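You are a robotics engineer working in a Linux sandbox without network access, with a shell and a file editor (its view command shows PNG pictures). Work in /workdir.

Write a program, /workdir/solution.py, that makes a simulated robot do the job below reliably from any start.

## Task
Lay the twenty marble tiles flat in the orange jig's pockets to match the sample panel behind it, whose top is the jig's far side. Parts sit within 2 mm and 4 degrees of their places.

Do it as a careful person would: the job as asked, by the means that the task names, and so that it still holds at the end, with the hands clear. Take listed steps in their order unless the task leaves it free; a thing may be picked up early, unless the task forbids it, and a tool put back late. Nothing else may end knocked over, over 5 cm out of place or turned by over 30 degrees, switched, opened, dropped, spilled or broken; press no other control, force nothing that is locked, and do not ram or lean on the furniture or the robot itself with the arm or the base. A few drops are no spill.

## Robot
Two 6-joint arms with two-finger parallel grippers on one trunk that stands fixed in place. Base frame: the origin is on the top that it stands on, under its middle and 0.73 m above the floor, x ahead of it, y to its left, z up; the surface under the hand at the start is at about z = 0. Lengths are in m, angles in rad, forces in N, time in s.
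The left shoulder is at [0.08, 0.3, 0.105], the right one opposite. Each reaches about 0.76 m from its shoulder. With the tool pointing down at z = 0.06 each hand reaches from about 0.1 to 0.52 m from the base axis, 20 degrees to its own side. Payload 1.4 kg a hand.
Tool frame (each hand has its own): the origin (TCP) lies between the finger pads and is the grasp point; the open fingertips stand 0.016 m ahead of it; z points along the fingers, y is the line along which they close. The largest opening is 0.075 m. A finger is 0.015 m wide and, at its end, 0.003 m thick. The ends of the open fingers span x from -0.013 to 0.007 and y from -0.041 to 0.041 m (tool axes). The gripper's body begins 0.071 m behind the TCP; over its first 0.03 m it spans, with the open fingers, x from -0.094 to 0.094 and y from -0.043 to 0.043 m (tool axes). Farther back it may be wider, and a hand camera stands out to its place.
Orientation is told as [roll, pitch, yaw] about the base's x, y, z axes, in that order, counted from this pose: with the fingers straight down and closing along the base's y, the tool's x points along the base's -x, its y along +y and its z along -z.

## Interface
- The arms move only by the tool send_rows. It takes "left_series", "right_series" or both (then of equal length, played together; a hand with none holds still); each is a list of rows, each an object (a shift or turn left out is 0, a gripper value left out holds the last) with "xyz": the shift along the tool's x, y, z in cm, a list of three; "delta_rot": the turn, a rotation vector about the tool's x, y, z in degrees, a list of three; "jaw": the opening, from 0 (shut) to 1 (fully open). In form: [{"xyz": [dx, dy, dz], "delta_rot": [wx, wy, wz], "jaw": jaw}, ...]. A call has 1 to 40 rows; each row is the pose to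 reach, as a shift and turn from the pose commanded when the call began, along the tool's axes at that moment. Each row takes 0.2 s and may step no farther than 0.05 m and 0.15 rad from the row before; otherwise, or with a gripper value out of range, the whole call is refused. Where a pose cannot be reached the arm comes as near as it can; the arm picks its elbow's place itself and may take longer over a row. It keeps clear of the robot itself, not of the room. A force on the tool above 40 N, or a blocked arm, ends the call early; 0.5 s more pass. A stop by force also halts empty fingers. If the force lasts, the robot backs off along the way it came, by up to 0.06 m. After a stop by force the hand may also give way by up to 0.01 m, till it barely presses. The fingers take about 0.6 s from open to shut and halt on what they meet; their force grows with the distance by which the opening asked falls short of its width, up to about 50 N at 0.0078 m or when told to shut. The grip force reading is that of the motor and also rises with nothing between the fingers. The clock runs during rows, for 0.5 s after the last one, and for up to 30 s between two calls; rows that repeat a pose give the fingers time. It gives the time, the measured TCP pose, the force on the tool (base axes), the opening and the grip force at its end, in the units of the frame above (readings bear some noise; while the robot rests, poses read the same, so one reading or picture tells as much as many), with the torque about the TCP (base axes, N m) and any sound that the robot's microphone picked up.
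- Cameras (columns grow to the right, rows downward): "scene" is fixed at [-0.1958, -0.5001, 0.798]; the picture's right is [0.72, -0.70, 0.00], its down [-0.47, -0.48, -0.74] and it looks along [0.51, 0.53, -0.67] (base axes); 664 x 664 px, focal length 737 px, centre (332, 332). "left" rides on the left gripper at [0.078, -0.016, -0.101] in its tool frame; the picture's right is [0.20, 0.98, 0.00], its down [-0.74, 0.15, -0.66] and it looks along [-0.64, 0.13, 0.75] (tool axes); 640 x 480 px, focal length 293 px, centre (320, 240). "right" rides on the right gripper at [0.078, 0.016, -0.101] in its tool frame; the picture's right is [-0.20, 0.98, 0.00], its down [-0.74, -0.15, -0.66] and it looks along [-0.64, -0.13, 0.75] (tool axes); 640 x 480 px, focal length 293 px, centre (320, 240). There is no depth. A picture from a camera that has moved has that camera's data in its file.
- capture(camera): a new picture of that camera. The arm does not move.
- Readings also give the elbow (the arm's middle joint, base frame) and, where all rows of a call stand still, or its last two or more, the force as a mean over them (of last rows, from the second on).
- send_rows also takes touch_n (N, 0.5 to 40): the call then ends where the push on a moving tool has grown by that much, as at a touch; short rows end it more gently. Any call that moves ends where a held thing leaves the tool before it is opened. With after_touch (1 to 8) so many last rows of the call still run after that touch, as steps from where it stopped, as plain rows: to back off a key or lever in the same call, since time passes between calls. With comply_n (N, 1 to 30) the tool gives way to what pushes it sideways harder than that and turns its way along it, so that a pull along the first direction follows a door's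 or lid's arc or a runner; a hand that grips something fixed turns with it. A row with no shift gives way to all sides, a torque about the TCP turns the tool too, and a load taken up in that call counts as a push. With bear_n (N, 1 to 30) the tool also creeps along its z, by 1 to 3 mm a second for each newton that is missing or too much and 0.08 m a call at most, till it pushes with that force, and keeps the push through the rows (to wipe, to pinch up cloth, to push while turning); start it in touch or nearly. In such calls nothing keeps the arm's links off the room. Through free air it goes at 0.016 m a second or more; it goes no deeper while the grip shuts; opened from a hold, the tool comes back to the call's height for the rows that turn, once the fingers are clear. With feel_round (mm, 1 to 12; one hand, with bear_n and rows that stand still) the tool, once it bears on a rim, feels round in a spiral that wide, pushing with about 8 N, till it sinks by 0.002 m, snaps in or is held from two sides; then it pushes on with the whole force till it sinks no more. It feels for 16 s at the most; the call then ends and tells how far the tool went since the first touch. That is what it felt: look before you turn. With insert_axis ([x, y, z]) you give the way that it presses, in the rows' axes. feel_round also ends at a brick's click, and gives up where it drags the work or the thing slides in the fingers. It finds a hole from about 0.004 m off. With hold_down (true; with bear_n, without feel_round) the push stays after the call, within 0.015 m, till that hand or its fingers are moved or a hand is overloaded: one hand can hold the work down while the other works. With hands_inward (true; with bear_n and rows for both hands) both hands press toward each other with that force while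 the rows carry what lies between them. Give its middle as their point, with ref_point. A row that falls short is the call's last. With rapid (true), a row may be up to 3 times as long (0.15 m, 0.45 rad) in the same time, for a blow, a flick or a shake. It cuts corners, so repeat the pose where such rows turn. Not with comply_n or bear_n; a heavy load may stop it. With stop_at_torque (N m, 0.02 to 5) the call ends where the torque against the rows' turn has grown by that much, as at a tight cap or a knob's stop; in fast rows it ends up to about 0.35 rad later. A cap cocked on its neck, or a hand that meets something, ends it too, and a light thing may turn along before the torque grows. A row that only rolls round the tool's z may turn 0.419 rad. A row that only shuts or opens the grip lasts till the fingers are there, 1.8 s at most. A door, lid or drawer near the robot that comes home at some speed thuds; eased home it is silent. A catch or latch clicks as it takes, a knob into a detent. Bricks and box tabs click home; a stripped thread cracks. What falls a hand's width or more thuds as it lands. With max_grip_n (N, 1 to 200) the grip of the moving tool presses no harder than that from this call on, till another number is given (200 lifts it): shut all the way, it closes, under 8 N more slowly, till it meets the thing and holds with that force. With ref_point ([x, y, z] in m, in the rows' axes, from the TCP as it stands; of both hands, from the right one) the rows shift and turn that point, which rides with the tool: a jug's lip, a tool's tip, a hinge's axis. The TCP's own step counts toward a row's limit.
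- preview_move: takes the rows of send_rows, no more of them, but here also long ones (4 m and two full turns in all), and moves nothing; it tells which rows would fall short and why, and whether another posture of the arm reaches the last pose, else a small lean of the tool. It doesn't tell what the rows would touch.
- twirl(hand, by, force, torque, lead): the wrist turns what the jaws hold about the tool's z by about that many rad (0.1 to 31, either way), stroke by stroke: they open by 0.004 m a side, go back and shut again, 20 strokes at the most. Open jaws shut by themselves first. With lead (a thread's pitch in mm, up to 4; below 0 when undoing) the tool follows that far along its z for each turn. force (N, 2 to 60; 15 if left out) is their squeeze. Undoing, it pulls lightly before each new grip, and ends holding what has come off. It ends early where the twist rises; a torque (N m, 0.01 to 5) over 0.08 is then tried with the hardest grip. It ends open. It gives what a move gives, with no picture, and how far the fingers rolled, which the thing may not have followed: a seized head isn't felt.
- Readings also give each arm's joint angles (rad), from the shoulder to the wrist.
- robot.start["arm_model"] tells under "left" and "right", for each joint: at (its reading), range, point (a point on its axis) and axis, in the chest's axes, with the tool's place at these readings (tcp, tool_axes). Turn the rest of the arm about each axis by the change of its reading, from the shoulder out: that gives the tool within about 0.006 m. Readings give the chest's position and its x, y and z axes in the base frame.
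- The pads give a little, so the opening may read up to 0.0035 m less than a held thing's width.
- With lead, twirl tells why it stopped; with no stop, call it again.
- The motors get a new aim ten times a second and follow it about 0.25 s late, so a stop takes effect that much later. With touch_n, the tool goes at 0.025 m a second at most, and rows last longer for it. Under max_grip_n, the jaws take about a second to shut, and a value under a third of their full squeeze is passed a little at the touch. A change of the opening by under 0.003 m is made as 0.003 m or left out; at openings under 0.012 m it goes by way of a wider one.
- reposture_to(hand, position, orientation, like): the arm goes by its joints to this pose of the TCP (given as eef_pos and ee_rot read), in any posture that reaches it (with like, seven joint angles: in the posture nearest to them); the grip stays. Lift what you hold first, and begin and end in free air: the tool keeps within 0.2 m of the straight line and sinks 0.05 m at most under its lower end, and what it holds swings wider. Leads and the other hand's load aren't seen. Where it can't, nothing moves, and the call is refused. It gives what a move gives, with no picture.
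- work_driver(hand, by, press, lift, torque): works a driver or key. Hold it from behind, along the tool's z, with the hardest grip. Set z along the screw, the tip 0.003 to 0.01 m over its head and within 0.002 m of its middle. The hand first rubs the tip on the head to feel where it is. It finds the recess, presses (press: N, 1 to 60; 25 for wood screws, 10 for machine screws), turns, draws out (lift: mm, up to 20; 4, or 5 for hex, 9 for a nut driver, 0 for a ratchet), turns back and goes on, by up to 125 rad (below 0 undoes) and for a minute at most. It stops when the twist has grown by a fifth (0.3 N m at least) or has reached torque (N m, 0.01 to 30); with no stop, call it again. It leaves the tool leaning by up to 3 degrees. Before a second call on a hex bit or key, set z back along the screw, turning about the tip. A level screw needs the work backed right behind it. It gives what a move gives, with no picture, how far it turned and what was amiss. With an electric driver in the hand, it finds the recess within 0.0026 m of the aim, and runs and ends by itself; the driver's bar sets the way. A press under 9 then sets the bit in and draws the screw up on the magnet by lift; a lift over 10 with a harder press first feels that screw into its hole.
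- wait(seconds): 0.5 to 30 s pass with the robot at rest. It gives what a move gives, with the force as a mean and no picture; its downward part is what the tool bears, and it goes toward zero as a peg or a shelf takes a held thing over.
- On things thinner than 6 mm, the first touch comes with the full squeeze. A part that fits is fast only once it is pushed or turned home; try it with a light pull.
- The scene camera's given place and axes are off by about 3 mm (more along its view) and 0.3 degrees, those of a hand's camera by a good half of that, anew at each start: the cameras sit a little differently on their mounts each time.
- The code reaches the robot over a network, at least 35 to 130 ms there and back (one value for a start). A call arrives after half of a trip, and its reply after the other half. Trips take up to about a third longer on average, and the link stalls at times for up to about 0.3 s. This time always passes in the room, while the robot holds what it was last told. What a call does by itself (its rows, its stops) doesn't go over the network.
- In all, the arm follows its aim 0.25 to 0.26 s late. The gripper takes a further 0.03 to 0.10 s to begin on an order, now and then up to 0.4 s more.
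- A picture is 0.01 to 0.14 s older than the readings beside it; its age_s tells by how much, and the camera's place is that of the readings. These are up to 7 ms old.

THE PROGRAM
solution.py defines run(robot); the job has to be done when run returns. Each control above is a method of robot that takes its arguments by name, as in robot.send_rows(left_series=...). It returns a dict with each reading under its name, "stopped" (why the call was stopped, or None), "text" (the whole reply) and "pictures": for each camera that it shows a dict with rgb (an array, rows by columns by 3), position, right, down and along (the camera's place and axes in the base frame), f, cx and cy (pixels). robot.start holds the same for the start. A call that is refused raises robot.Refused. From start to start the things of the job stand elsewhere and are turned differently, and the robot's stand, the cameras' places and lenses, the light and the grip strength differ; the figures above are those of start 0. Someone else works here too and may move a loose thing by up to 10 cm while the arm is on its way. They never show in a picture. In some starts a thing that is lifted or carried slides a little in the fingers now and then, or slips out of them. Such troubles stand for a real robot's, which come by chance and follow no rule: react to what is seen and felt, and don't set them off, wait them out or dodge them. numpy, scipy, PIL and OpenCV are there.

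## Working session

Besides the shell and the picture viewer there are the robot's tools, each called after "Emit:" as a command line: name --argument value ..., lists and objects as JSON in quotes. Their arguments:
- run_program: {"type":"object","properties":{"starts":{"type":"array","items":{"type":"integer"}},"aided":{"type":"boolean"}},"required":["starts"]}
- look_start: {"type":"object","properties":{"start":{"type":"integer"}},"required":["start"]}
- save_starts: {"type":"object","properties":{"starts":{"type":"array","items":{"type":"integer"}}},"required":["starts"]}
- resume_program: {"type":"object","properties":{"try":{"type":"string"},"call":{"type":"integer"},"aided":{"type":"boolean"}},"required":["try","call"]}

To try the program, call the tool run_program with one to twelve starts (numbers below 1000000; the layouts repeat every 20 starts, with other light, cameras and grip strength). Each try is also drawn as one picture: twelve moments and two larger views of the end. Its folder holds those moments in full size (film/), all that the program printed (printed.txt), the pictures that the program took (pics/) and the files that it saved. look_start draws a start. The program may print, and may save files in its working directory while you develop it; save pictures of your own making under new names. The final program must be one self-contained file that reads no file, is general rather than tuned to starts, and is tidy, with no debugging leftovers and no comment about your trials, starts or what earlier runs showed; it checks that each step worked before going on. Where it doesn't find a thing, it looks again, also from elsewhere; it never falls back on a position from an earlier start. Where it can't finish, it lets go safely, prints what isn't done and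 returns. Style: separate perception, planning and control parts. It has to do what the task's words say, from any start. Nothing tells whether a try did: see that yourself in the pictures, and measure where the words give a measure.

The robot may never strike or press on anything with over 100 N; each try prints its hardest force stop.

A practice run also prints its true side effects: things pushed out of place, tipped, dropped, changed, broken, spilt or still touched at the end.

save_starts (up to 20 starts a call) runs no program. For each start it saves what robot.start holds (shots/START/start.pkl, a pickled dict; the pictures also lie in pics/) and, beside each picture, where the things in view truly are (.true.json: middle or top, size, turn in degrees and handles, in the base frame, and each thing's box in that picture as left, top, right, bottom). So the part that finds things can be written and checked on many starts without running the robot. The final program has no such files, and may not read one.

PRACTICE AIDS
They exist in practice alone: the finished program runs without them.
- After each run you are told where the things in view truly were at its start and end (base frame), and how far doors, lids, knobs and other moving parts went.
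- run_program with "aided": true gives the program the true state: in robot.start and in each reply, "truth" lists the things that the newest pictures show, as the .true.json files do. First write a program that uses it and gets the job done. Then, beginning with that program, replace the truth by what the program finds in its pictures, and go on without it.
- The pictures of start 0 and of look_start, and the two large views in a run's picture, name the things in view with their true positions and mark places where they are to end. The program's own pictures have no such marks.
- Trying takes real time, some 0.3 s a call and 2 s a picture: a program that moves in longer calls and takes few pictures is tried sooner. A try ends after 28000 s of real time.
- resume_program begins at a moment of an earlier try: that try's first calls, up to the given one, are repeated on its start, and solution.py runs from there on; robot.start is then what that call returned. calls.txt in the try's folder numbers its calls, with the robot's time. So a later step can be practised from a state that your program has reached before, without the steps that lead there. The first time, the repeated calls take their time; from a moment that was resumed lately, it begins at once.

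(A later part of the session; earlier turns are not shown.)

```bash
cd /workdir && ls -la . parts runs && wc -l parts/* && cat parts/a_head.py parts/a_kin.py
```

```text
.:
total 2508
drwxr-xr-x  8 agent agent    4096 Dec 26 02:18 .
drwxr-xr-x 22 root  root     4096 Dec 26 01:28 ..
-rw-r--r--  1 agent agent    1616 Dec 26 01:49 colst.py
-rw-r--r--  1 agent agent    2339 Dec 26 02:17 dev.py
-rw-r--r--  1 agent agent    6215 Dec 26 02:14 ex1.py
-rw-r--r--  1 agent agent    1357 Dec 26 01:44 exbase.py
-rw-r--r--  1 agent agent 2373136 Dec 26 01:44 fit004.pkl
-rw-r--r--  1 agent agent     603 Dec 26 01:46 jerr.py
-rw-r--r--  1 agent agent    1839 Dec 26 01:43 jig0.py
-rw-r--r--  1 agent agent    3128 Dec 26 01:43 jig1.py
-rw-r--r--  1 agent agent    1178 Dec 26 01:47 jig2.py
-rw-r--r--  1 agent agent     792 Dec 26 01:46 kin.py
-rw-r--r--  1 agent agent    1727 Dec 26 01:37 kin0.py
drwxr-xr-x  2 agent agent    4096 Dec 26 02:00 parts
drwxr-xr-x  2 agent agent    4096 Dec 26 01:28 pics
-rw-r--r--  1 agent agent    1053 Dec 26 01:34 plot0.py
-rw-r--r--  1 agent agent    1088 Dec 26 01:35 rect.py
drwxr-xr-x  8 agent agent    4096 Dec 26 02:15 runs
drwxr-xr-x 22 agent agent    4096 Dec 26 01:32 shots
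-rw-r--r--  1 agent agent     747 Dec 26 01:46 showlog.py
-rw-r--r--  1 agent agent   49364 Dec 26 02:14 solution.py
drwxr-xr-x  3 agent agent    4096 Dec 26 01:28 start0
-rw-r--r--  1 agent agent     749 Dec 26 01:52 t1.py
-rw-r--r--  1 agent agent    1483 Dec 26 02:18 t10.py
-rw-r--r--  1 agent agent    1551 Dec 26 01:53 t2.py
-rw-r--r--  1 agent agent    1077 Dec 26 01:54 t3.py
-rw-r--r--  1 agent agent    2580 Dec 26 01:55 t4.py
-rw-r--r--  1 agent agent    1861 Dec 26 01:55 t5.py
-rw-r--r--  1 agent agent     775 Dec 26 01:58 t6.py
-rw-r--r--  1 agent agent     493 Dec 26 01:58 t7.py
-rw-r--r--  1 agent agent     761 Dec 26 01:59 t8.py
-rw-r--r--  1 agent agent     456 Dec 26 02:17 t9.py
-rw-r--r--  1 agent agent    1136 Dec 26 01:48 tips.py
-rw-r--r--  1 agent agent    2962 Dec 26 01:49 tips2.py
drwxr-xr-x  2 agent agent    4096 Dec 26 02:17 v

parts:
total 64
drwxr-xr-x 2 agent agent  4096 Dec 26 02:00 .
drwxr-xr-x 8 agent agent  4096 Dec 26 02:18 ..
-rw-r--r-- 1 agent agent  4931 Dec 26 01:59 a_head.py
-rw-r--r-- 1 agent agent  2850 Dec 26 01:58 a_kin.py
-rw-r--r-- 1 agent agent 23049 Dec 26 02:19 b_percept.py
-rw-r--r-- 1 agent agent  5466 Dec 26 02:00 b_qjig.py
-rw-r--r-- 1 agent agent  3704 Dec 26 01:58 c_calib.py
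-rw-r--r-- 1 agent agent  2713 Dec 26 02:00 f_control.py
-rw-r--r-- 1 agent agent  1083 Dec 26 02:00 z_dev.py

runs:
total 32
drwxr-xr-x 8 agent agent 4096 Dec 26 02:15 .
drwxr-xr-x 8 agent agent 4096 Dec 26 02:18 ..
drwxr-xr-x 3 agent agent 4096 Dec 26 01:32 002_start1
drwxr-xr-x 4 agent agent 4096 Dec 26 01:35 003_start17
drwxr-xr-x 4 agent agent 4096 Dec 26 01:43 004_start17
drwxr-xr-x 4 agent agent 4096 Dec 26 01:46 005_start17
drwxr-xr-x 4 agent agent 4096 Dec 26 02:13 006_start17
drwxr-xr-x 4 agent agent 4096 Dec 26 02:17 007_start17
  149 parts/a_head.py
   54 parts/a_kin.py
  444 parts/b_percept.py
   98 parts/b_qjig.py
   77 parts/c_calib.py
   62 parts/f_control.py
   23 parts/z_dev.py
  907 total
"""Lay twenty marble tiles in the jig's pockets so that they match the sample panel.

The file has four parts: geometry, perception, planning and control; run() ties them together.
Lengths are in m and angles in rad. Poses are 4 x 4 matrices in the robot's base frame.
"""
import copy
import itertools

import cv2
import numpy as np
from scipy.spatial.transform import Rotation

# ======================================================================================
# Geometry
# ======================================================================================

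MM = 0.001
DEG = np.pi / 180
TOOL_DOWN = np.diag([-1.0, 1.0, -1.0])

PITCH = 30 * MM
TILE_HEIGHT = 15 * MM
LONG = (57 * MM, 27 * MM, TILE_HEIGHT)
SQUARE = (27 * MM, 27 * MM, TILE_HEIGHT)
TILE_SIZES = {"white": LONG, "green": LONG, "red": SQUARE, "yellow": SQUARE}

FLOOR = 8 * MM
RIB_TOP = 13 * MM
PLATE = np.array([[-100, -100], [110, -100], [110, 100], [-100, 100]]) * MM

# Pockets as (row, column, rows, columns); row 0 is the far side, column 0 the left one.
PINWHEEL = [(0, 0, 2, 1), (0, 1, 1, 2), (1, 2, 2, 1), (2, 0, 1, 2), (1, 1, 1, 1)]
POCKETS = [(r + top, c + left, h, w) for top in (0, 3) for left in (0, 3) for r, c, h, w in PINWHEEL]

TIP = 15.5 * MM
TIP_HALF_WIDTH = 6 * MM
MAX_OPENING = 75 * MM


def turn(vector):
    return Rotation.from_rotvec(vector).as_matrix()


def turn_z(angle):
    return turn([0, 0, angle])


def make_pose(rotation=np.eye(3), position=(0, 0, 0)):
    pose = np.eye(4)
    pose[:3, :3], pose[:3, 3] = rotation, position
    return pose


def inverse(pose):
    return make_pose(pose[:3, :3].T, -pose[:3, :3].T @ pose[:3, 3])


def apply(pose, points):
    return np.asarray(points) @ pose[:3, :3].T + pose[:3, 3]


def nudge(pose, step):
    """The pose shifted by step[:3] and turned about its own origin by step[3:]."""
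    return make_pose(turn(step[3:]) @ pose[:3, :3], pose[:3, 3] + step[:3])


def difference(goal, pose):
    """The step that nudges pose onto goal."""
    rotation = Rotation.from_matrix(goal[:3, :3] @ pose[:3, :3].T)
    return np.r_[goal[:3, 3] - pose[:3, 3], rotation.as_rotvec()]


def raised(pose, height):
    return nudge(pose, np.array([0, 0, height, 0, 0, 0]))


def yaw_of(pose):
    return np.arctan2(pose[1, 0], pose[0, 0])


def wrap(angle, period=2 * np.pi):
    return (angle + period / 2) % period - period / 2


def spread(*sigmas):
    """A covariance with these standard deviations."""
    return np.diag(np.square(sigmas))


def flat_spread(shift, yaw):
    """The covariance of a thing that is known to lie flat."""
    return spread(shift, shift, 0.03 * MM, 0.03 * DEG, 0.03 * DEG, yaw)


class Tile:
    """A tile: its colour, the pose of its middle (x along its length) and how well that is known."""

    def __init__(self, colour, pose, covariance):
        self.colour, self.pose, self.covariance = colour, pose, covariance
        self.prior = pose, covariance
        self.half = np.array(TILE_SIZES[colour]) / 2
        self.match, self.support, self.seen = 0.0, 0.0, 0

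    @property
    def xy(self):
        return self.pose[:2, 3]

    @property
    def symmetry(self):
        return np.pi / 2 if self.half[0] == self.half[1] else np.pi

    def corners(self):
        return apply(self.pose, np.array(list(itertools.product((-1, 1), repeat=3))) * self.half)

    def distance(self, points):
        """Distance of points from the tile's surface, below zero inside it."""
        beyond = np.abs(apply(inverse(self.pose), points)) - self.half
        return np.linalg.norm(np.maximum(beyond, 0), axis=-1) + np.minimum(beyond.max(-1), 0)


def pocket_pose(jig, pocket):
    """The pose of a tile that lies in this pocket."""
    row, column, rows, columns = pocket
    middle = [(3 - row - rows / 2) * PITCH, (3 - column - columns / 2) * PITCH, FLOOR + TILE_HEIGHT / 2]
    return jig @ make_pose(turn_z(np.pi / 2 if columns > rows else 0), middle)


def rib_segments():
    """The middle lines of the ribs' tops in the jig's frame, cell by cell."""
    ends = set()
    for row, column, rows, columns in POCKETS:
        for r in range(row, row + rows):
            ends |= {((r, c), (r + 1, c)) for c in (column, column + columns)}
        for c in range(column, column + columns):
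            ends |= {((r, c), (r, c + 1)) for r in (row, row + rows)}
    flat = (3 - np.array(sorted(ends))) * PITCH
    return np.concatenate([flat, np.full((len(flat), 2, 1), RIB_TOP)], axis=2)


RIBS = rib_segments()


def finger_sections(opening, side):
    """Cross-sections of one finger in the tool's frame, from its tip upward."""
    levels = [(15.6, -5.8, 6.6, 2.6, 2.6), (-11, -27.5, 6.8, 7.5, 5), (-48, -58, 8, 29, 12), (-71, -75, 10, 33, 20)]
    sections = np.array([[[far, 0, z], [near, 0, z], [near, thick, z], [far, thin, z]]
                         for z, far, near, thick, thin in levels]) * MM
    return (sections + [0, opening / 2, 0]) * [1, side, 1]


# ---- The arms ------------------------------------------------------------------------

ARM_BASES = {"left": np.array([0.06, 0.3, 0.105]), "right": np.array([0.06, -0.3, 0.105])}
SHOULDER_OFFSET, UPPER_ARM, FOREARM, WRIST_LINK = 0.02, 0.264, np.array([0.245, 0.06]), 0.074
WRIST_IN_TOOL = np.array([-0.044, 0, -0.1662])
JOINT_RANGES = np.array([[-2.0, 2.0], [-1.536, 2.059], [0.035, 3.054], [-1.536, 1.536], [-1.536, 1.536], [-2.059, 2.059]])


def joint_angles(side, pose):
    """The joint angles that give this tool pose; not numbers where it is out of reach."""
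    wrist = apply(pose, WRIST_IN_TOOL) - ARM_BASES[side]
    swing = np.arctan2(wrist[1], wrist[0])
    rest = turn_z(-swing) @ pose[:3, :3] @ TOOL_DOWN
    lean, roll, twist = np.arctan2(rest[0, 2], rest[2, 2]), -np.arcsin(rest[1, 2]), np.arctan2(rest[1, 0], rest[1, 1])
    out = np.hypot(*wrist[:2]) - SHOULDER_OFFSET + WRIST_LINK * np.sin(lean)
    up = wrist[2] + WRIST_LINK * np.cos(lean)
    span, forearm = np.hypot(out, up), np.hypot(*FOREARM)
    if not abs(UPPER_ARM - forearm) < span < UPPER_ARM + forearm:
        return np.full(6, np.nan)
    shoulder = np.arctan2(out, up) - np.arccos((UPPER_ARM ** 2 + span ** 2 - forearm ** 2) / (2 * UPPER_ARM * span))
    elbow = np.arccos((span ** 2 - UPPER_ARM ** 2 - forearm ** 2) / (2 * UPPER_ARM * forearm)) + np.arctan2(*FOREARM[::-1])
    return np.array([swing, shoulder, elbow, lean + np.pi - shoulder - elbow, roll, twist])


def joint_axes(side, angles):
    """A point on each joint's axis, the axes, and the tool's pose at these joint angles."""
    swing, shoulder, elbow, wrist, roll, twist = angles
    plane = turn_z(swing)

    def along(angle):
        return plane @ [np.sin(angle), 0, np.cos(angle)]

    lean = shoulder + elbow + wrist - np.pi
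    links = [ARM_BASES[side], SHOULDER_OFFSET * plane[:, 0], UPPER_ARM * along(shoulder),
             np.hypot(*FOREARM) * along(shoulder + elbow - np.arctan2(*FOREARM[::-1])), -WRIST_LINK * along(lean), np.zeros(3)]
    points = np.cumsum(links, axis=0)
    rolled = plane @ turn([0, lean, 0]) @ turn([roll, 0, 0])
    rotation = rolled @ turn_z(twist) @ TOOL_DOWN
    axes = np.array([plane[:, 2], plane[:, 1], plane[:, 1], plane[:, 1], rolled[:, 0], rolled[:, 2]])
    return points, axes, make_pose(rotation, points[5] - rotation @ WRIST_IN_TOOL)


def joint_margin(side, pose):
    """How far the tightest joint is from its stop; below zero where the pose is out of reach."""
    angles = joint_angles(side, pose)
    return np.nan_to_num(np.minimum(angles - JOINT_RANGES[:, 0], JOINT_RANGES[:, 1] - angles), nan=-1.0).min()


def carried_step(start, end):
    """The matrix that turns a nudge about one point into the same motion as a nudge about another."""
    matrix = np.eye(6)
    matrix[:3, 3:] = np.cross(np.eye(3), end - start).T
    return matrix
```

```bash
cd /workdir && cat parts/b_percept.py
```

```text
# ======================================================================================
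# Perception
# ======================================================================================

HAND_BODY_ROW = 350
FINGER_OUTLINE = np.array([[6.7, 6.6, -7], [6.6, 2.56, 15.6], [5.7, 0.05, 15.5], [-5.8, 0, 15.2], [-21.5, 0.6, -3.9]]) * MM


def stated_pose(picture):
    """The camera's pose as the picture states it: x right, y down, z along the view."""
    left, _, right = np.linalg.svd(np.array([picture["right"], picture["down"], picture["along"]]).T)
    return make_pose(left @ right, picture["position"])


class View:
    """A picture, the pose of its camera and the pixels that the robot's own hand covers."""

    def __init__(self, picture, pose, covariance):
        self.rgb = cv2.GaussianBlur(np.asarray(picture["rgb"], np.float32), (0, 0), 0.55)
        self.focal = picture["f"]
        self.centre = np.array([picture["cx"], picture["cy"]]) - 0.5
        self.pose, self.covariance = pose, covariance
        self.prior = pose, covariance
        self.support, self.seen = 0.0, 0
        self.clear = np.ones(self.rgb.shape[:2], np.float32)
        self.clear[:3], self.clear[-3:], self.clear[:, :3], self.clear[:, -3:] = 0, 0, 0, 0
        self._colours = None

    @property
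    def eye(self):
        return self.pose[:3, 3]

    def pixels(self, local):
        return self.focal * local[..., :2] / np.maximum(local[..., 2:], 1e-3) + self.centre

    def project(self, points):
        return self.pixels(apply(inverse(self.pose), points))

    def on_plane(self, pixels, height):
        """Where the rays through these pixels meet a level plane; far away if they never do."""
        flat = (np.asarray(pixels) - self.centre) / self.focal
        rays = np.concatenate([flat, np.ones_like(flat[..., :1])], -1) @ self.pose[:3, :3].T
        return self.eye + rays * (height - self.eye[2]) / np.minimum(rays[..., 2:], -1e-3)

    def cover_hand(self, mount, opening):
        for side in (-1, 1):
            sections = self.pixels(apply(inverse(mount), finger_sections(opening, side)))
            for lower, upper in zip(sections, sections[1:]):
                hull = cv2.convexHull(np.round(np.r_[lower, upper]).astype(np.int32))
                cv2.fillConvexPoly(self.clear, hull, 0)
                cv2.polylines(self.clear, [hull], True, 0, 7)
        self.clear[HAND_BODY_ROW:] = 0

    def is_clear(self, pixels):
        return sample(self.clear, pixels) > 0.99

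    @property
    def colours(self):
        if self._colours is None:
            self._colours = classify_colours(self)
        return self._colours


def sample(image, pixels):
    """The image's values at these pixels, zero outside it."""
    flat = np.clip(pixels, -9, 9999).reshape(-1, 2).astype(np.float32)
    padded = np.zeros((len(flat) // 512 + 1, 512, 2), np.float32)
    padded.reshape(-1, 2)[:len(flat)] = flat
    values = cv2.remap(image, padded, None, cv2.INTER_LINEAR)
    return values.reshape((-1,) + image.shape[2:])[:len(flat)].reshape(pixels.shape[:-1] + image.shape[2:])


def ramp(value, low, high):
    return np.clip((value - low) / (high - low), 0, 1).astype(np.float32)


def classify_colours(view):
    """How much each pixel looks like each material, judged against the bench's wood."""
    log = np.log(cv2.GaussianBlur(view.rgb, (0, 0), 0.8) + 4)
    red, yellow, light = log[..., 0] - log[..., 1], log[..., 1] - log[..., 2], log.mean(2)
    rows, columns = np.mgrid[:red.shape[0]:4, :red.shape[1]:4]
    ground = view.on_plane(np.stack([columns, rows], -1), 0)
    near = (np.abs(ground[..., 0] - 0.32) < 0.32) & (np.abs(ground[..., 1]) < 0.6) & (view.clear[::4, ::4] > 0)
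    tints = np.stack([red, yellow, light], -1)[::4, ::4]
    woody = near & (np.abs(tints[..., 0] - 0.18) < 0.12) & (np.abs(tints[..., 1] - 0.15) < 0.17)
    wood = np.median(tints[woody], axis=0) if woody.sum() > 150 else np.array([0.18, 0.14, np.median(light)])
    red, yellow, light = red - wood[0], yellow - wood[1], light - wood[2]
    crimson = 0.85 * (red - 0.2) - yellow
    return {
        "green": ramp(-red, 0.17, 0.27) * ramp(yellow, -0.09, -0.03),
        "yellow": ramp(yellow - np.maximum(red, 0), 0.16, 0.3),
        "red": ramp(red, 0.18, 0.28) * ramp(crimson, 0.07, 0.15),
        "white": ramp(-red - yellow + 0.2 * np.maximum(light, 0), 0.08, 0.15) * ramp(light, -0.35, -0.05)
        * ramp(red, -0.27, -0.2),
        "orange": ramp(red, 0.1, 0.2) * ramp(crimson, 0.15, 0.07) * ramp(yellow - red, 0.2, 0.1),
        "wood": ramp(np.hypot(red, yellow * 0.8), 0.11, 0.07),
    }


# ---- Edges ---------------------------------------------------------------------------

def points_along(view, starts, ends, spacing=4.0, margin=3.0):
    """Points on segments, evenly spaced in the picture; also their directions and segments' numbers."""
    lengths = np.minimum(np.linalg.norm(view.project(ends) - view.project(starts), axis=1), 400)
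    counts = np.maximum(((lengths - 2 * margin) / spacing + 1).astype(int), 0)
    index = np.repeat(np.arange(len(starts)), counts)
    rank = np.arange(len(index)) - np.repeat(np.cumsum(counts) - counts, counts)
    share = 0.5 + (rank - (counts[index] - 1) / 2) * spacing / lengths[index]
    directions = (ends - starts)[index]
    return starts[index] + directions * share[:, None], directions, index


def image_normals(view, points, directions, outward):
    """The points' pixels, and the edge's normals there that point the way of outward."""
    pixels = view.project(points)
    along = view.project(points + directions * 1e-3) - pixels
    normals = along[:, ::-1] * [-1, 1] / np.linalg.norm(along, axis=1, keepdims=True)
    side = np.sum((view.project(points + outward * 1e-4) - pixels) * normals, axis=1)
    return pixels, normals * np.where(side < 0, -1, 1)[:, None]


BEVEL = np.array([0.27, 0.27, 0.4]) * MM
PROFILE_STEP = 0.5
PROFILE_PAD = 4


def profiles(view, pixels, normals, radius):
    """Colours across an edge, averaged along it, and the offsets at which they were taken."""
    reach = int(np.ceil(radius / PROFILE_STEP)) + PROFILE_PAD + 1
    offsets = np.arange(-reach, reach + 1) * PROFILE_STEP
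    across = pixels[:, None] + normals[:, None] * offsets[:, None]
    along = normals[:, ::-1] * [-1, 1]
    grid = across[:, :, None] + along[:, None, None] * np.arange(-2, 3)[:, None]
    return sample(view.rgb, grid).mean(2), offsets[PROFILE_PAD:-PROFILE_PAD]


def shifted(profile, steps):
    return profile[:, PROFILE_PAD + steps:profile.shape[1] - PROFILE_PAD + steps]


def best_peak(response, weight, offsets, radius):
    """The offset and strength of each response's best peak."""
    before, here, after = response[:, :-2], response[:, 1:-1], response[:, 2:]
    strength = np.where((here >= before) & (here > after), here * weight[:, 1:-1], 0)
    best = np.argmax(strength * np.exp(-0.5 * (offsets[1:-1] / radius) ** 2), axis=1)
    at = np.arange(len(best)), best
    fraction = 0.5 * (before[at] - after[at]) / np.minimum(before[at] - 2 * here[at] + after[at], -1e-6)
    return offsets[1:-1][best] + PROFILE_STEP * np.clip(fraction, -1, 1), strength[at]


def tint(rgb):
    """Coordinates in which shade counts for less than hue."""
    log = np.log(rgb + 8)
    return np.stack([log[..., 0] - log[..., 1], 0.8 * (log[..., 1] - log[..., 2]), 0.25 * log.mean(-1)], -1)


def find_steps(view, pixels, normals, inside, radius):
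    """Where the colour first leaves that of the face inside the edge, and how plain that step is."""
    profile, offsets = profiles(view, pixels, normals, radius + 1.5)
    response = np.linalg.norm(shifted(profile, 1) - shifted(profile, -1), axis=2)
    unlike = np.linalg.norm(tint(shifted(profile, 0)) - tint(inside)[:, None], axis=2)
    low = unlike[:, :len(offsets) // 2].min(1, keepdims=True)
    limit = low + np.clip(0.45 * (unlike.max(1, keepdims=True) - low), 0.02, 0.16)
    belonging = np.cumsum(np.clip((limit - unlike) / (limit - low), -1, 1), axis=1)
    weight = np.exp((belonging - belonging.max(1, keepdims=True)) / 2.5) * (np.abs(offsets) <= radius + 0.3)
    offset, strength = best_peak(response, weight, offsets, 1.5 * radius)
    return offset, ramp(strength, 1.2, 5) * ramp(low[:, 0], 0.3, 0.18)


def find_ridges(view, pixels, normals, radius):
    """Where a rib's light top runs; normals point away from its visible flank."""
    profile, offsets = profiles(view, pixels, normals, radius)
    grey = profile.mean(2)
    response = shifted(grey, 0) - (shifted(grey, -3) + shifted(grey, 3)) / 2
    warm = ramp(np.log((shifted(profile, 0)[..., 0] + 4) / (shifted(profile, 0)[..., 2] + 4)), 0.15, 0.3)
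    offset, strength = best_peak(response, warm * (shifted(grey, 0) > shifted(grey, -3) - 3), offsets, radius)
    return offset, ramp(strength, 2.5, 9)


def hidden_by(view, points, tiles, margin=0.7 * MM):
    """Which points lie behind one of these tiles."""
    hidden = np.zeros(len(points), bool)
    for tile in tiles:
        back = inverse(tile.pose)
        eye = apply(back, view.eye)
        rays = apply(back, points) - eye + 1e-12
        first, second = (-tile.half - margin - eye) / rays, (tile.half + margin - eye) / rays
        enter, leave = np.minimum(first, second).max(1), np.maximum(first, second).min(1)
        hidden |= (enter < leave) & (enter < 1) & (leave > 0)
    return hidden


def face_colour(view, tile, normal, others):
    """The middling colour of what shows of a tile's face, or None."""
    first, second = np.eye(3)[normal == 0]
    grid = np.linspace(-0.75, 0.75, 6)
    points = apply(tile.pose, np.array([normal + a * first + b * second for a in grid for b in grid]) * tile.half)
    pixels = view.project(points)
    shown = view.is_clear(pixels) & ~hidden_by(view, points, others, 0)
    return np.median(sample(view.rgb, pixels[shown]), axis=0) if shown.sum() >= 3 else None


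def tile_edges(view, tile, others, top_only):
    """The edges of a tile that can be measured: their ends, outward ways and the colours inside."""
    eye = apply(inverse(tile.pose), view.eye)
    up, sides = np.eye(3)[2], np.array([(1, 0, 0), (0, 1, 0), (-1, 0, 0), (0, -1, 0)], float)
    aheads = np.roll(sides, -1, axis=0)
    rims = view.project(apply(tile.pose, np.array([sides + up, sides + up + 0.1 * aheads, sides - up]) * tile.half))
    along, down = rims[1] - rims[0], rims[2] - rims[0]
    widths = np.abs(along[:, 0] * down[:, 1] - along[:, 1] * down[:, 0]) / np.linalg.norm(along, axis=1)
    widths *= sides @ eye > np.abs(sides) @ tile.half
    top = face_colour(view, tile, up, others)
    edges = []
    for k, (side, ahead) in enumerate(zip(sides, aheads)):
        if top is not None and not 1.6 < widths[k] < 3:
            level = up * (0.3 if 0 < widths[k] < 3 else 1)
            edges.append((side + level - ahead, side + level + ahead, side, top))
        colour = face_colour(view, tile, side, others) if widths[k] >= 3 else None
        if colour is None:
            continue
        if not top_only:
            edges.append((side - up - ahead, side - up + ahead, -up, colour))
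        for way, neighbour in ((ahead, (k + 1) % 4), (-ahead, (k - 1) % 4)):
            if widths[neighbour] < 1.6:
                edges.append((side + way + up, side + way - up * (0.2 if top_only else 1), way, colour))
    if not edges:
        return None
    starts, ends, outward, inside = (np.array(part) for part in zip(*edges))
    half = tile.half - BEVEL
    return apply(tile.pose, starts * half), apply(tile.pose, ends * half), outward @ tile.pose[:3, :3].T, inside


def measure_tile(view, tile, others, top_only, radius):
    """Edge points of a tile, the pixels where they were found, their normals and weights."""
    edges = tile_edges(view, tile, others, top_only)
    if edges is None:
        return None
    starts, ends, outward, inside = edges
    points, directions, index = points_along(view, starts, ends)
    pixels, normals = image_normals(view, points, directions, outward[index])
    keep = view.is_clear(pixels) & ~hidden_by(view, points, others)
    if keep.sum() < 3:
        return None
    offset, weight = find_steps(view, pixels[keep], normals[keep], inside[index][keep], radius)
    return points[keep], pixels[keep] + normals[keep] * offset[:, None], normals[keep], weight


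def measure_ribs(view, jig, tiles, radius):
    points, directions, _ = points_along(view, apply(jig, RIBS[:, 0]), apply(jig, RIBS[:, 1]), 6.0, 6.0)
    pixels, normals = image_normals(view, points, directions, np.array([0, 0, 1.0]))
    keep = view.is_clear(pixels) & ~hidden_by(view, points, tiles, 2.2 * MM)
    if keep.sum() < 3:
        return None
    offset, weight = find_ridges(view, pixels[keep], normals[keep], radius)
    return points[keep], pixels[keep] + normals[keep] * offset[:, None], normals[keep], weight


# ---- Fitting -------------------------------------------------------------------------

EDGE_NOISE = 0.6


def edge_terms(view, points, found, normals):
    """Each edge's miss in pixels, and how it changes as its point moves."""
    local = apply(inverse(view.pose), points)
    miss = np.sum((view.pixels(local) - found) * normals, axis=1)
    slope = np.c_[normals, -np.sum(normals * local[:, :2], axis=1) / local[:, 2]] * view.focal / local[:, 2:]
    return miss, slope @ view.pose[:3, :3].T


def rigid_slopes(slope, points, origin):
    return np.c_[slope, np.cross(points - origin, slope)]


def fit(view, tiles=(), jig=None, held=None, radii=(5, 3, 1.5), blockers=()):
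    """Refines the camera's pose and those of the tiles, all together, from the picture's edges.

    The tiles stand still in the world and a held one rides with the camera. Each starts from its pose
    and is drawn toward its prior. Each is told its new covariance, how many edge points of it showed
    and what share of them bore it out; the view is told the same of the jig's ribs.
    """
    bodies = [view] + list(tiles) + ([held] if held else [])
    solids = bodies[1:] + list(blockers)
    begun, stiffness = [body.prior[0] for body in bodies], [np.linalg.inv(body.prior[1]) for body in bodies]
    moved = np.array([difference(body.pose, start) for body, start in zip(bodies, begun)])
    if held:
        moved[-1] = difference(begun[0] @ inverse(view.pose) @ held.pose, begun[-1])
    for radius in radii:
        found = [measure_ribs(view, jig, solids, radius) if jig is not None else None]
        for tile in bodies[1:]:
            others = [other for other in solids if other is not tile and np.linalg.norm(other.xy - tile.xy) < 0.13]
            in_jig = tile is not held and jig is not None and over_jig(jig, tile.xy)
            found.append(measure_tile(view, tile, others, in_jig, radius))
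        anchors = [np.eye(4)] + [inverse(body.pose) for body in bodies[1:]]
        for scale in (0.7 * radius, 0.45 * radius, 0.3 * radius):
            normal_matrix, gradient = np.zeros((6 * len(bodies),) * 2), np.zeros(6 * len(bodies))
            for k, (body, measured) in enumerate(zip(bodies, found)):
                own = np.arange(6 * k, 6 * k + 6)
                normal_matrix[np.ix_(own, own)] += stiffness[k]
                gradient[own] += stiffness[k] @ moved[k]
                if measured is None:
                    body.seen, body.support = 0, 0.0
                    continue
                points, pixels, normals, weight = measured
                points = apply(body.pose @ anchors[k], points) if k else points
                miss, slope = edge_terms(view, points, pixels, normals)
                body.seen, body.support = len(miss), np.mean((np.abs(miss) < 0.9) & (weight > 0.2))
                if k == 0:
                    slopes = -rigid_slopes(slope, points, view.eye)
                else:
                    slopes = rigid_slopes(slope, points, body.pose[:3, 3])
                    if body is not held:
                        slopes, own = np.c_[-rigid_slopes(slope, points, view.eye), slopes], np.r_[0:6, own]
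                weighted = slopes.T * weight / (1 + (miss / scale) ** 2) / EDGE_NOISE ** 2
                normal_matrix[np.ix_(own, own)] += weighted @ slopes
                gradient[own] += weighted @ miss
            moved -= np.linalg.solve(normal_matrix, gradient).reshape(-1, 6)
            for body, start, step in zip(bodies, begun, moved):
                body.pose = nudge(start, step)
            if held:
                held.pose = view.pose @ inverse(begun[0]) @ held.pose
    covariance = np.linalg.inv(normal_matrix)
    for k, body in enumerate(bodies):
        body.covariance = covariance[6 * k:6 * k + 6, 6 * k:6 * k + 6]


def over_jig(jig, xy, margin=0.0):
    local = apply(inverse(jig), np.r_[xy, 0])[:2]
    return bool(np.all(local > PLATE.min(0) - margin) and np.all(local < PLATE.max(0) + margin))


def fit_mount(picture, mount, opening):
    """The camera's true pose on the hand, from the outline of the fingertips; None if they don't show well."""
    view = View(picture, mount, None)
    prior = np.linalg.inv(spread(2 * MM, 1.5 * MM, 2 * MM, 0.1 * DEG, 0.1 * DEG, 0.1 * DEG))
    outlines = [(FINGER_OUTLINE + [0, opening / 2, 0]) * [1, side, 1] for side in (-1, 1)]
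    starts, ends = np.concatenate([o[:-1] for o in outlines]), np.concatenate([o[1:] for o in outlines])
    outward = np.array([[0, 1, 0], [0, 0, 1], [0, -1, 0], [0, -1, 0]] * 2) * np.repeat([[1, -1, 1], [1, 1, 1]], 4, axis=0)
    moved = np.zeros(6)
    for radius in (10, 7, 4, 2, 1.5):
        points, directions, index = points_along(view, starts, ends, 2.5, 1.8)
        pixels, normals = image_normals(view, points, directions, outward[index])
        dark = np.median(sample(view.rgb, view.project(np.array([[0, s * (opening / 2 + MM), -5 * MM] for s in (-1, 1)]))), 0)
        offset, weight = find_steps(view, pixels, normals, np.tile(dark, (len(pixels), 1)), radius)
        for scale in (0.7 * radius, 0.45 * radius, 0.3 * radius):
            miss, slope = edge_terms(view, points, pixels + normals * offset[:, None], normals)
            slopes = -rigid_slopes(slope, points, view.eye)
            weighted = slopes.T * weight / (1 + (miss / scale) ** 2) / 0.4 ** 2
            moved -= np.linalg.solve(weighted @ slopes + prior, weighted @ miss + prior @ moved)
            view.pose = nudge(mount, moved)
    return view.pose, np.mean((np.abs(miss) < 0.5) & (weight > 0.3))


# ---- Finding things ------------------------------------------------------------------

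def plan_view(view, image, middle, height, size, step):
    """The image redrawn from above on a level square; rows run along x and columns along y."""
    ticks = (np.arange(size) - size // 2) * step
    x, y = np.meshgrid(ticks + middle[0], ticks + middle[1], indexing="ij")
    return sample(image, view.project(np.stack([x, y, np.full_like(x, height)], -1)))


def drawn(polygon, size, step):
    """The convex hull of points (x, y) drawn as a plan view about the origin."""
    canvas = np.zeros((size, size), np.uint8)
    corners = np.round((polygon[:, ::-1] / step + size // 2) * 16).astype(np.int32)
    cv2.fillConvexPoly(canvas, cv2.convexHull(corners), 1, shift=4)
    return canvas.astype(np.float32)


def match_tile(view, colour, image, middle, foot):
    """The level tile near middle whose outline best covers the colour, and a score up to 1."""
    step, height = 1.5 * MM, foot + TILE_HEIGHT / 2
    likeness = plan_view(view, image * view.clear, middle, height, 125, step)
    known = plan_view(view, view.clear, middle, height, 125, step)
    best = None, -1.0
    tile = Tile(colour, np.eye(4), None)
    for yaw in np.arange(0, tile.symmetry, 6 * DEG):
        tile.pose = make_pose(turn_z(yaw), [*middle, height])
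        outline = view.on_plane(view.project(tile.corners()), height)[:, :2] - middle
        whole, top = drawn(outline, 81, step), drawn(outline[1::2], 81, step)
        ring = cv2.dilate(whole, np.ones((7, 7))) - whole
        inner = 0.55 * top + 0.45 * whole if colour == "white" else whole
        shown, filled, spilt = (cv2.matchTemplate(a, b / b.sum(), cv2.TM_CCORR)
                                for a, b in ((known, inner), (likeness, inner), (likeness, ring)))
        score = (filled + 0.85 * (1 - shown)) - 0.7 * spilt - 3 * np.maximum(0.55 - shown, 0)
        at = np.unravel_index(score.argmax(), score.shape)
        if score[at] > best[1]:
            best = make_pose(turn_z(yaw), [*(middle + (np.array(at) - 22) * step), height]), score[at]
    tile = Tile(colour, best[0], flat_spread(6 * MM, 6 * DEG))
    tile.match = best[1]
    return tile


def silhouette(view, tile, grow=0):
    canvas = np.zeros(view.clear.shape, np.uint8)
    hull = cv2.convexHull(np.round(np.clip(view.project(tile.corners()), -2000, 2000)).astype(np.int32))
    cv2.fillConvexPoly(canvas, hull, 1)
    if grow:
        cv2.polylines(canvas, [hull], True, 1, 2 * grow + 1)
    return canvas > 0


def surround_share(view, tile, names):
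    """The share of a band round the tile that shows one of these materials."""
    angles = np.linspace(0, 2 * np.pi, 40, endpoint=False)
    ring = np.c_[np.cos(angles), np.sin(angles), np.zeros(40)] * (tile.half * 1.25 + 12 * MM) - [0, 0, tile.half[2]]
    points = apply(tile.pose, ring)
    pixels = view.project(points)
    pixels = pixels[view.is_clear(pixels) & ~hidden_by(view, points, [tile], 2 * MM)]
    return np.mean(np.max([sample(view.colours[name], pixels) for name in names], axis=0)) if len(pixels) else 0.0


def find_tiles(view, wanted, ignore=(), foot=0.0, colours=tuple(TILE_SIZES)):
    """Level tiles whose place wanted(xy) accepts, apart from those in ignore."""
    tiles = []
    for colour in colours:
        image = view.colours[colour] * view.clear
        for known in ignore:
            image[silhouette(view, known, 2)] = 0
        blobs = cv2.morphologyEx((image > 0.5).astype(np.uint8), cv2.MORPH_OPEN, np.ones((3, 3)))
        count, labels, stats, _ = cv2.connectedComponentsWithStats(blobs)
        for label in np.flatnonzero(stats[1:, cv2.CC_STAT_AREA] > 30) + 1:
            rest = labels == label
            for _ in range(3):
                depth = cv2.distanceTransform(rest.astype(np.uint8), cv2.DIST_L2, 3)
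                core = np.argwhere(depth > 0.8 * depth.max())[:, ::-1]
                seed = core[np.argmin(np.linalg.norm(core - core.mean(0), axis=1))]
                middle = view.on_plane(seed, foot + TILE_HEIGHT / 2)
                if not wanted(middle[:2]) or np.linalg.norm(middle[:2] - view.eye[:2]) > 2.2 * (view.eye[2] - foot):
                    break
                area = silhouette(view, Tile(colour, make_pose(position=middle), None)).sum()
                if not 0.3 * area < rest.sum() < 4 * area:
                    break
                tile = match_tile(view, colour, image, middle[:2], foot)
                if tile.match < 0.5:
                    break
                tiles.append(tile)
                rest &= ~silhouette(view, tile, 2)
                if not rest.any():
                    break
    return tiles
```

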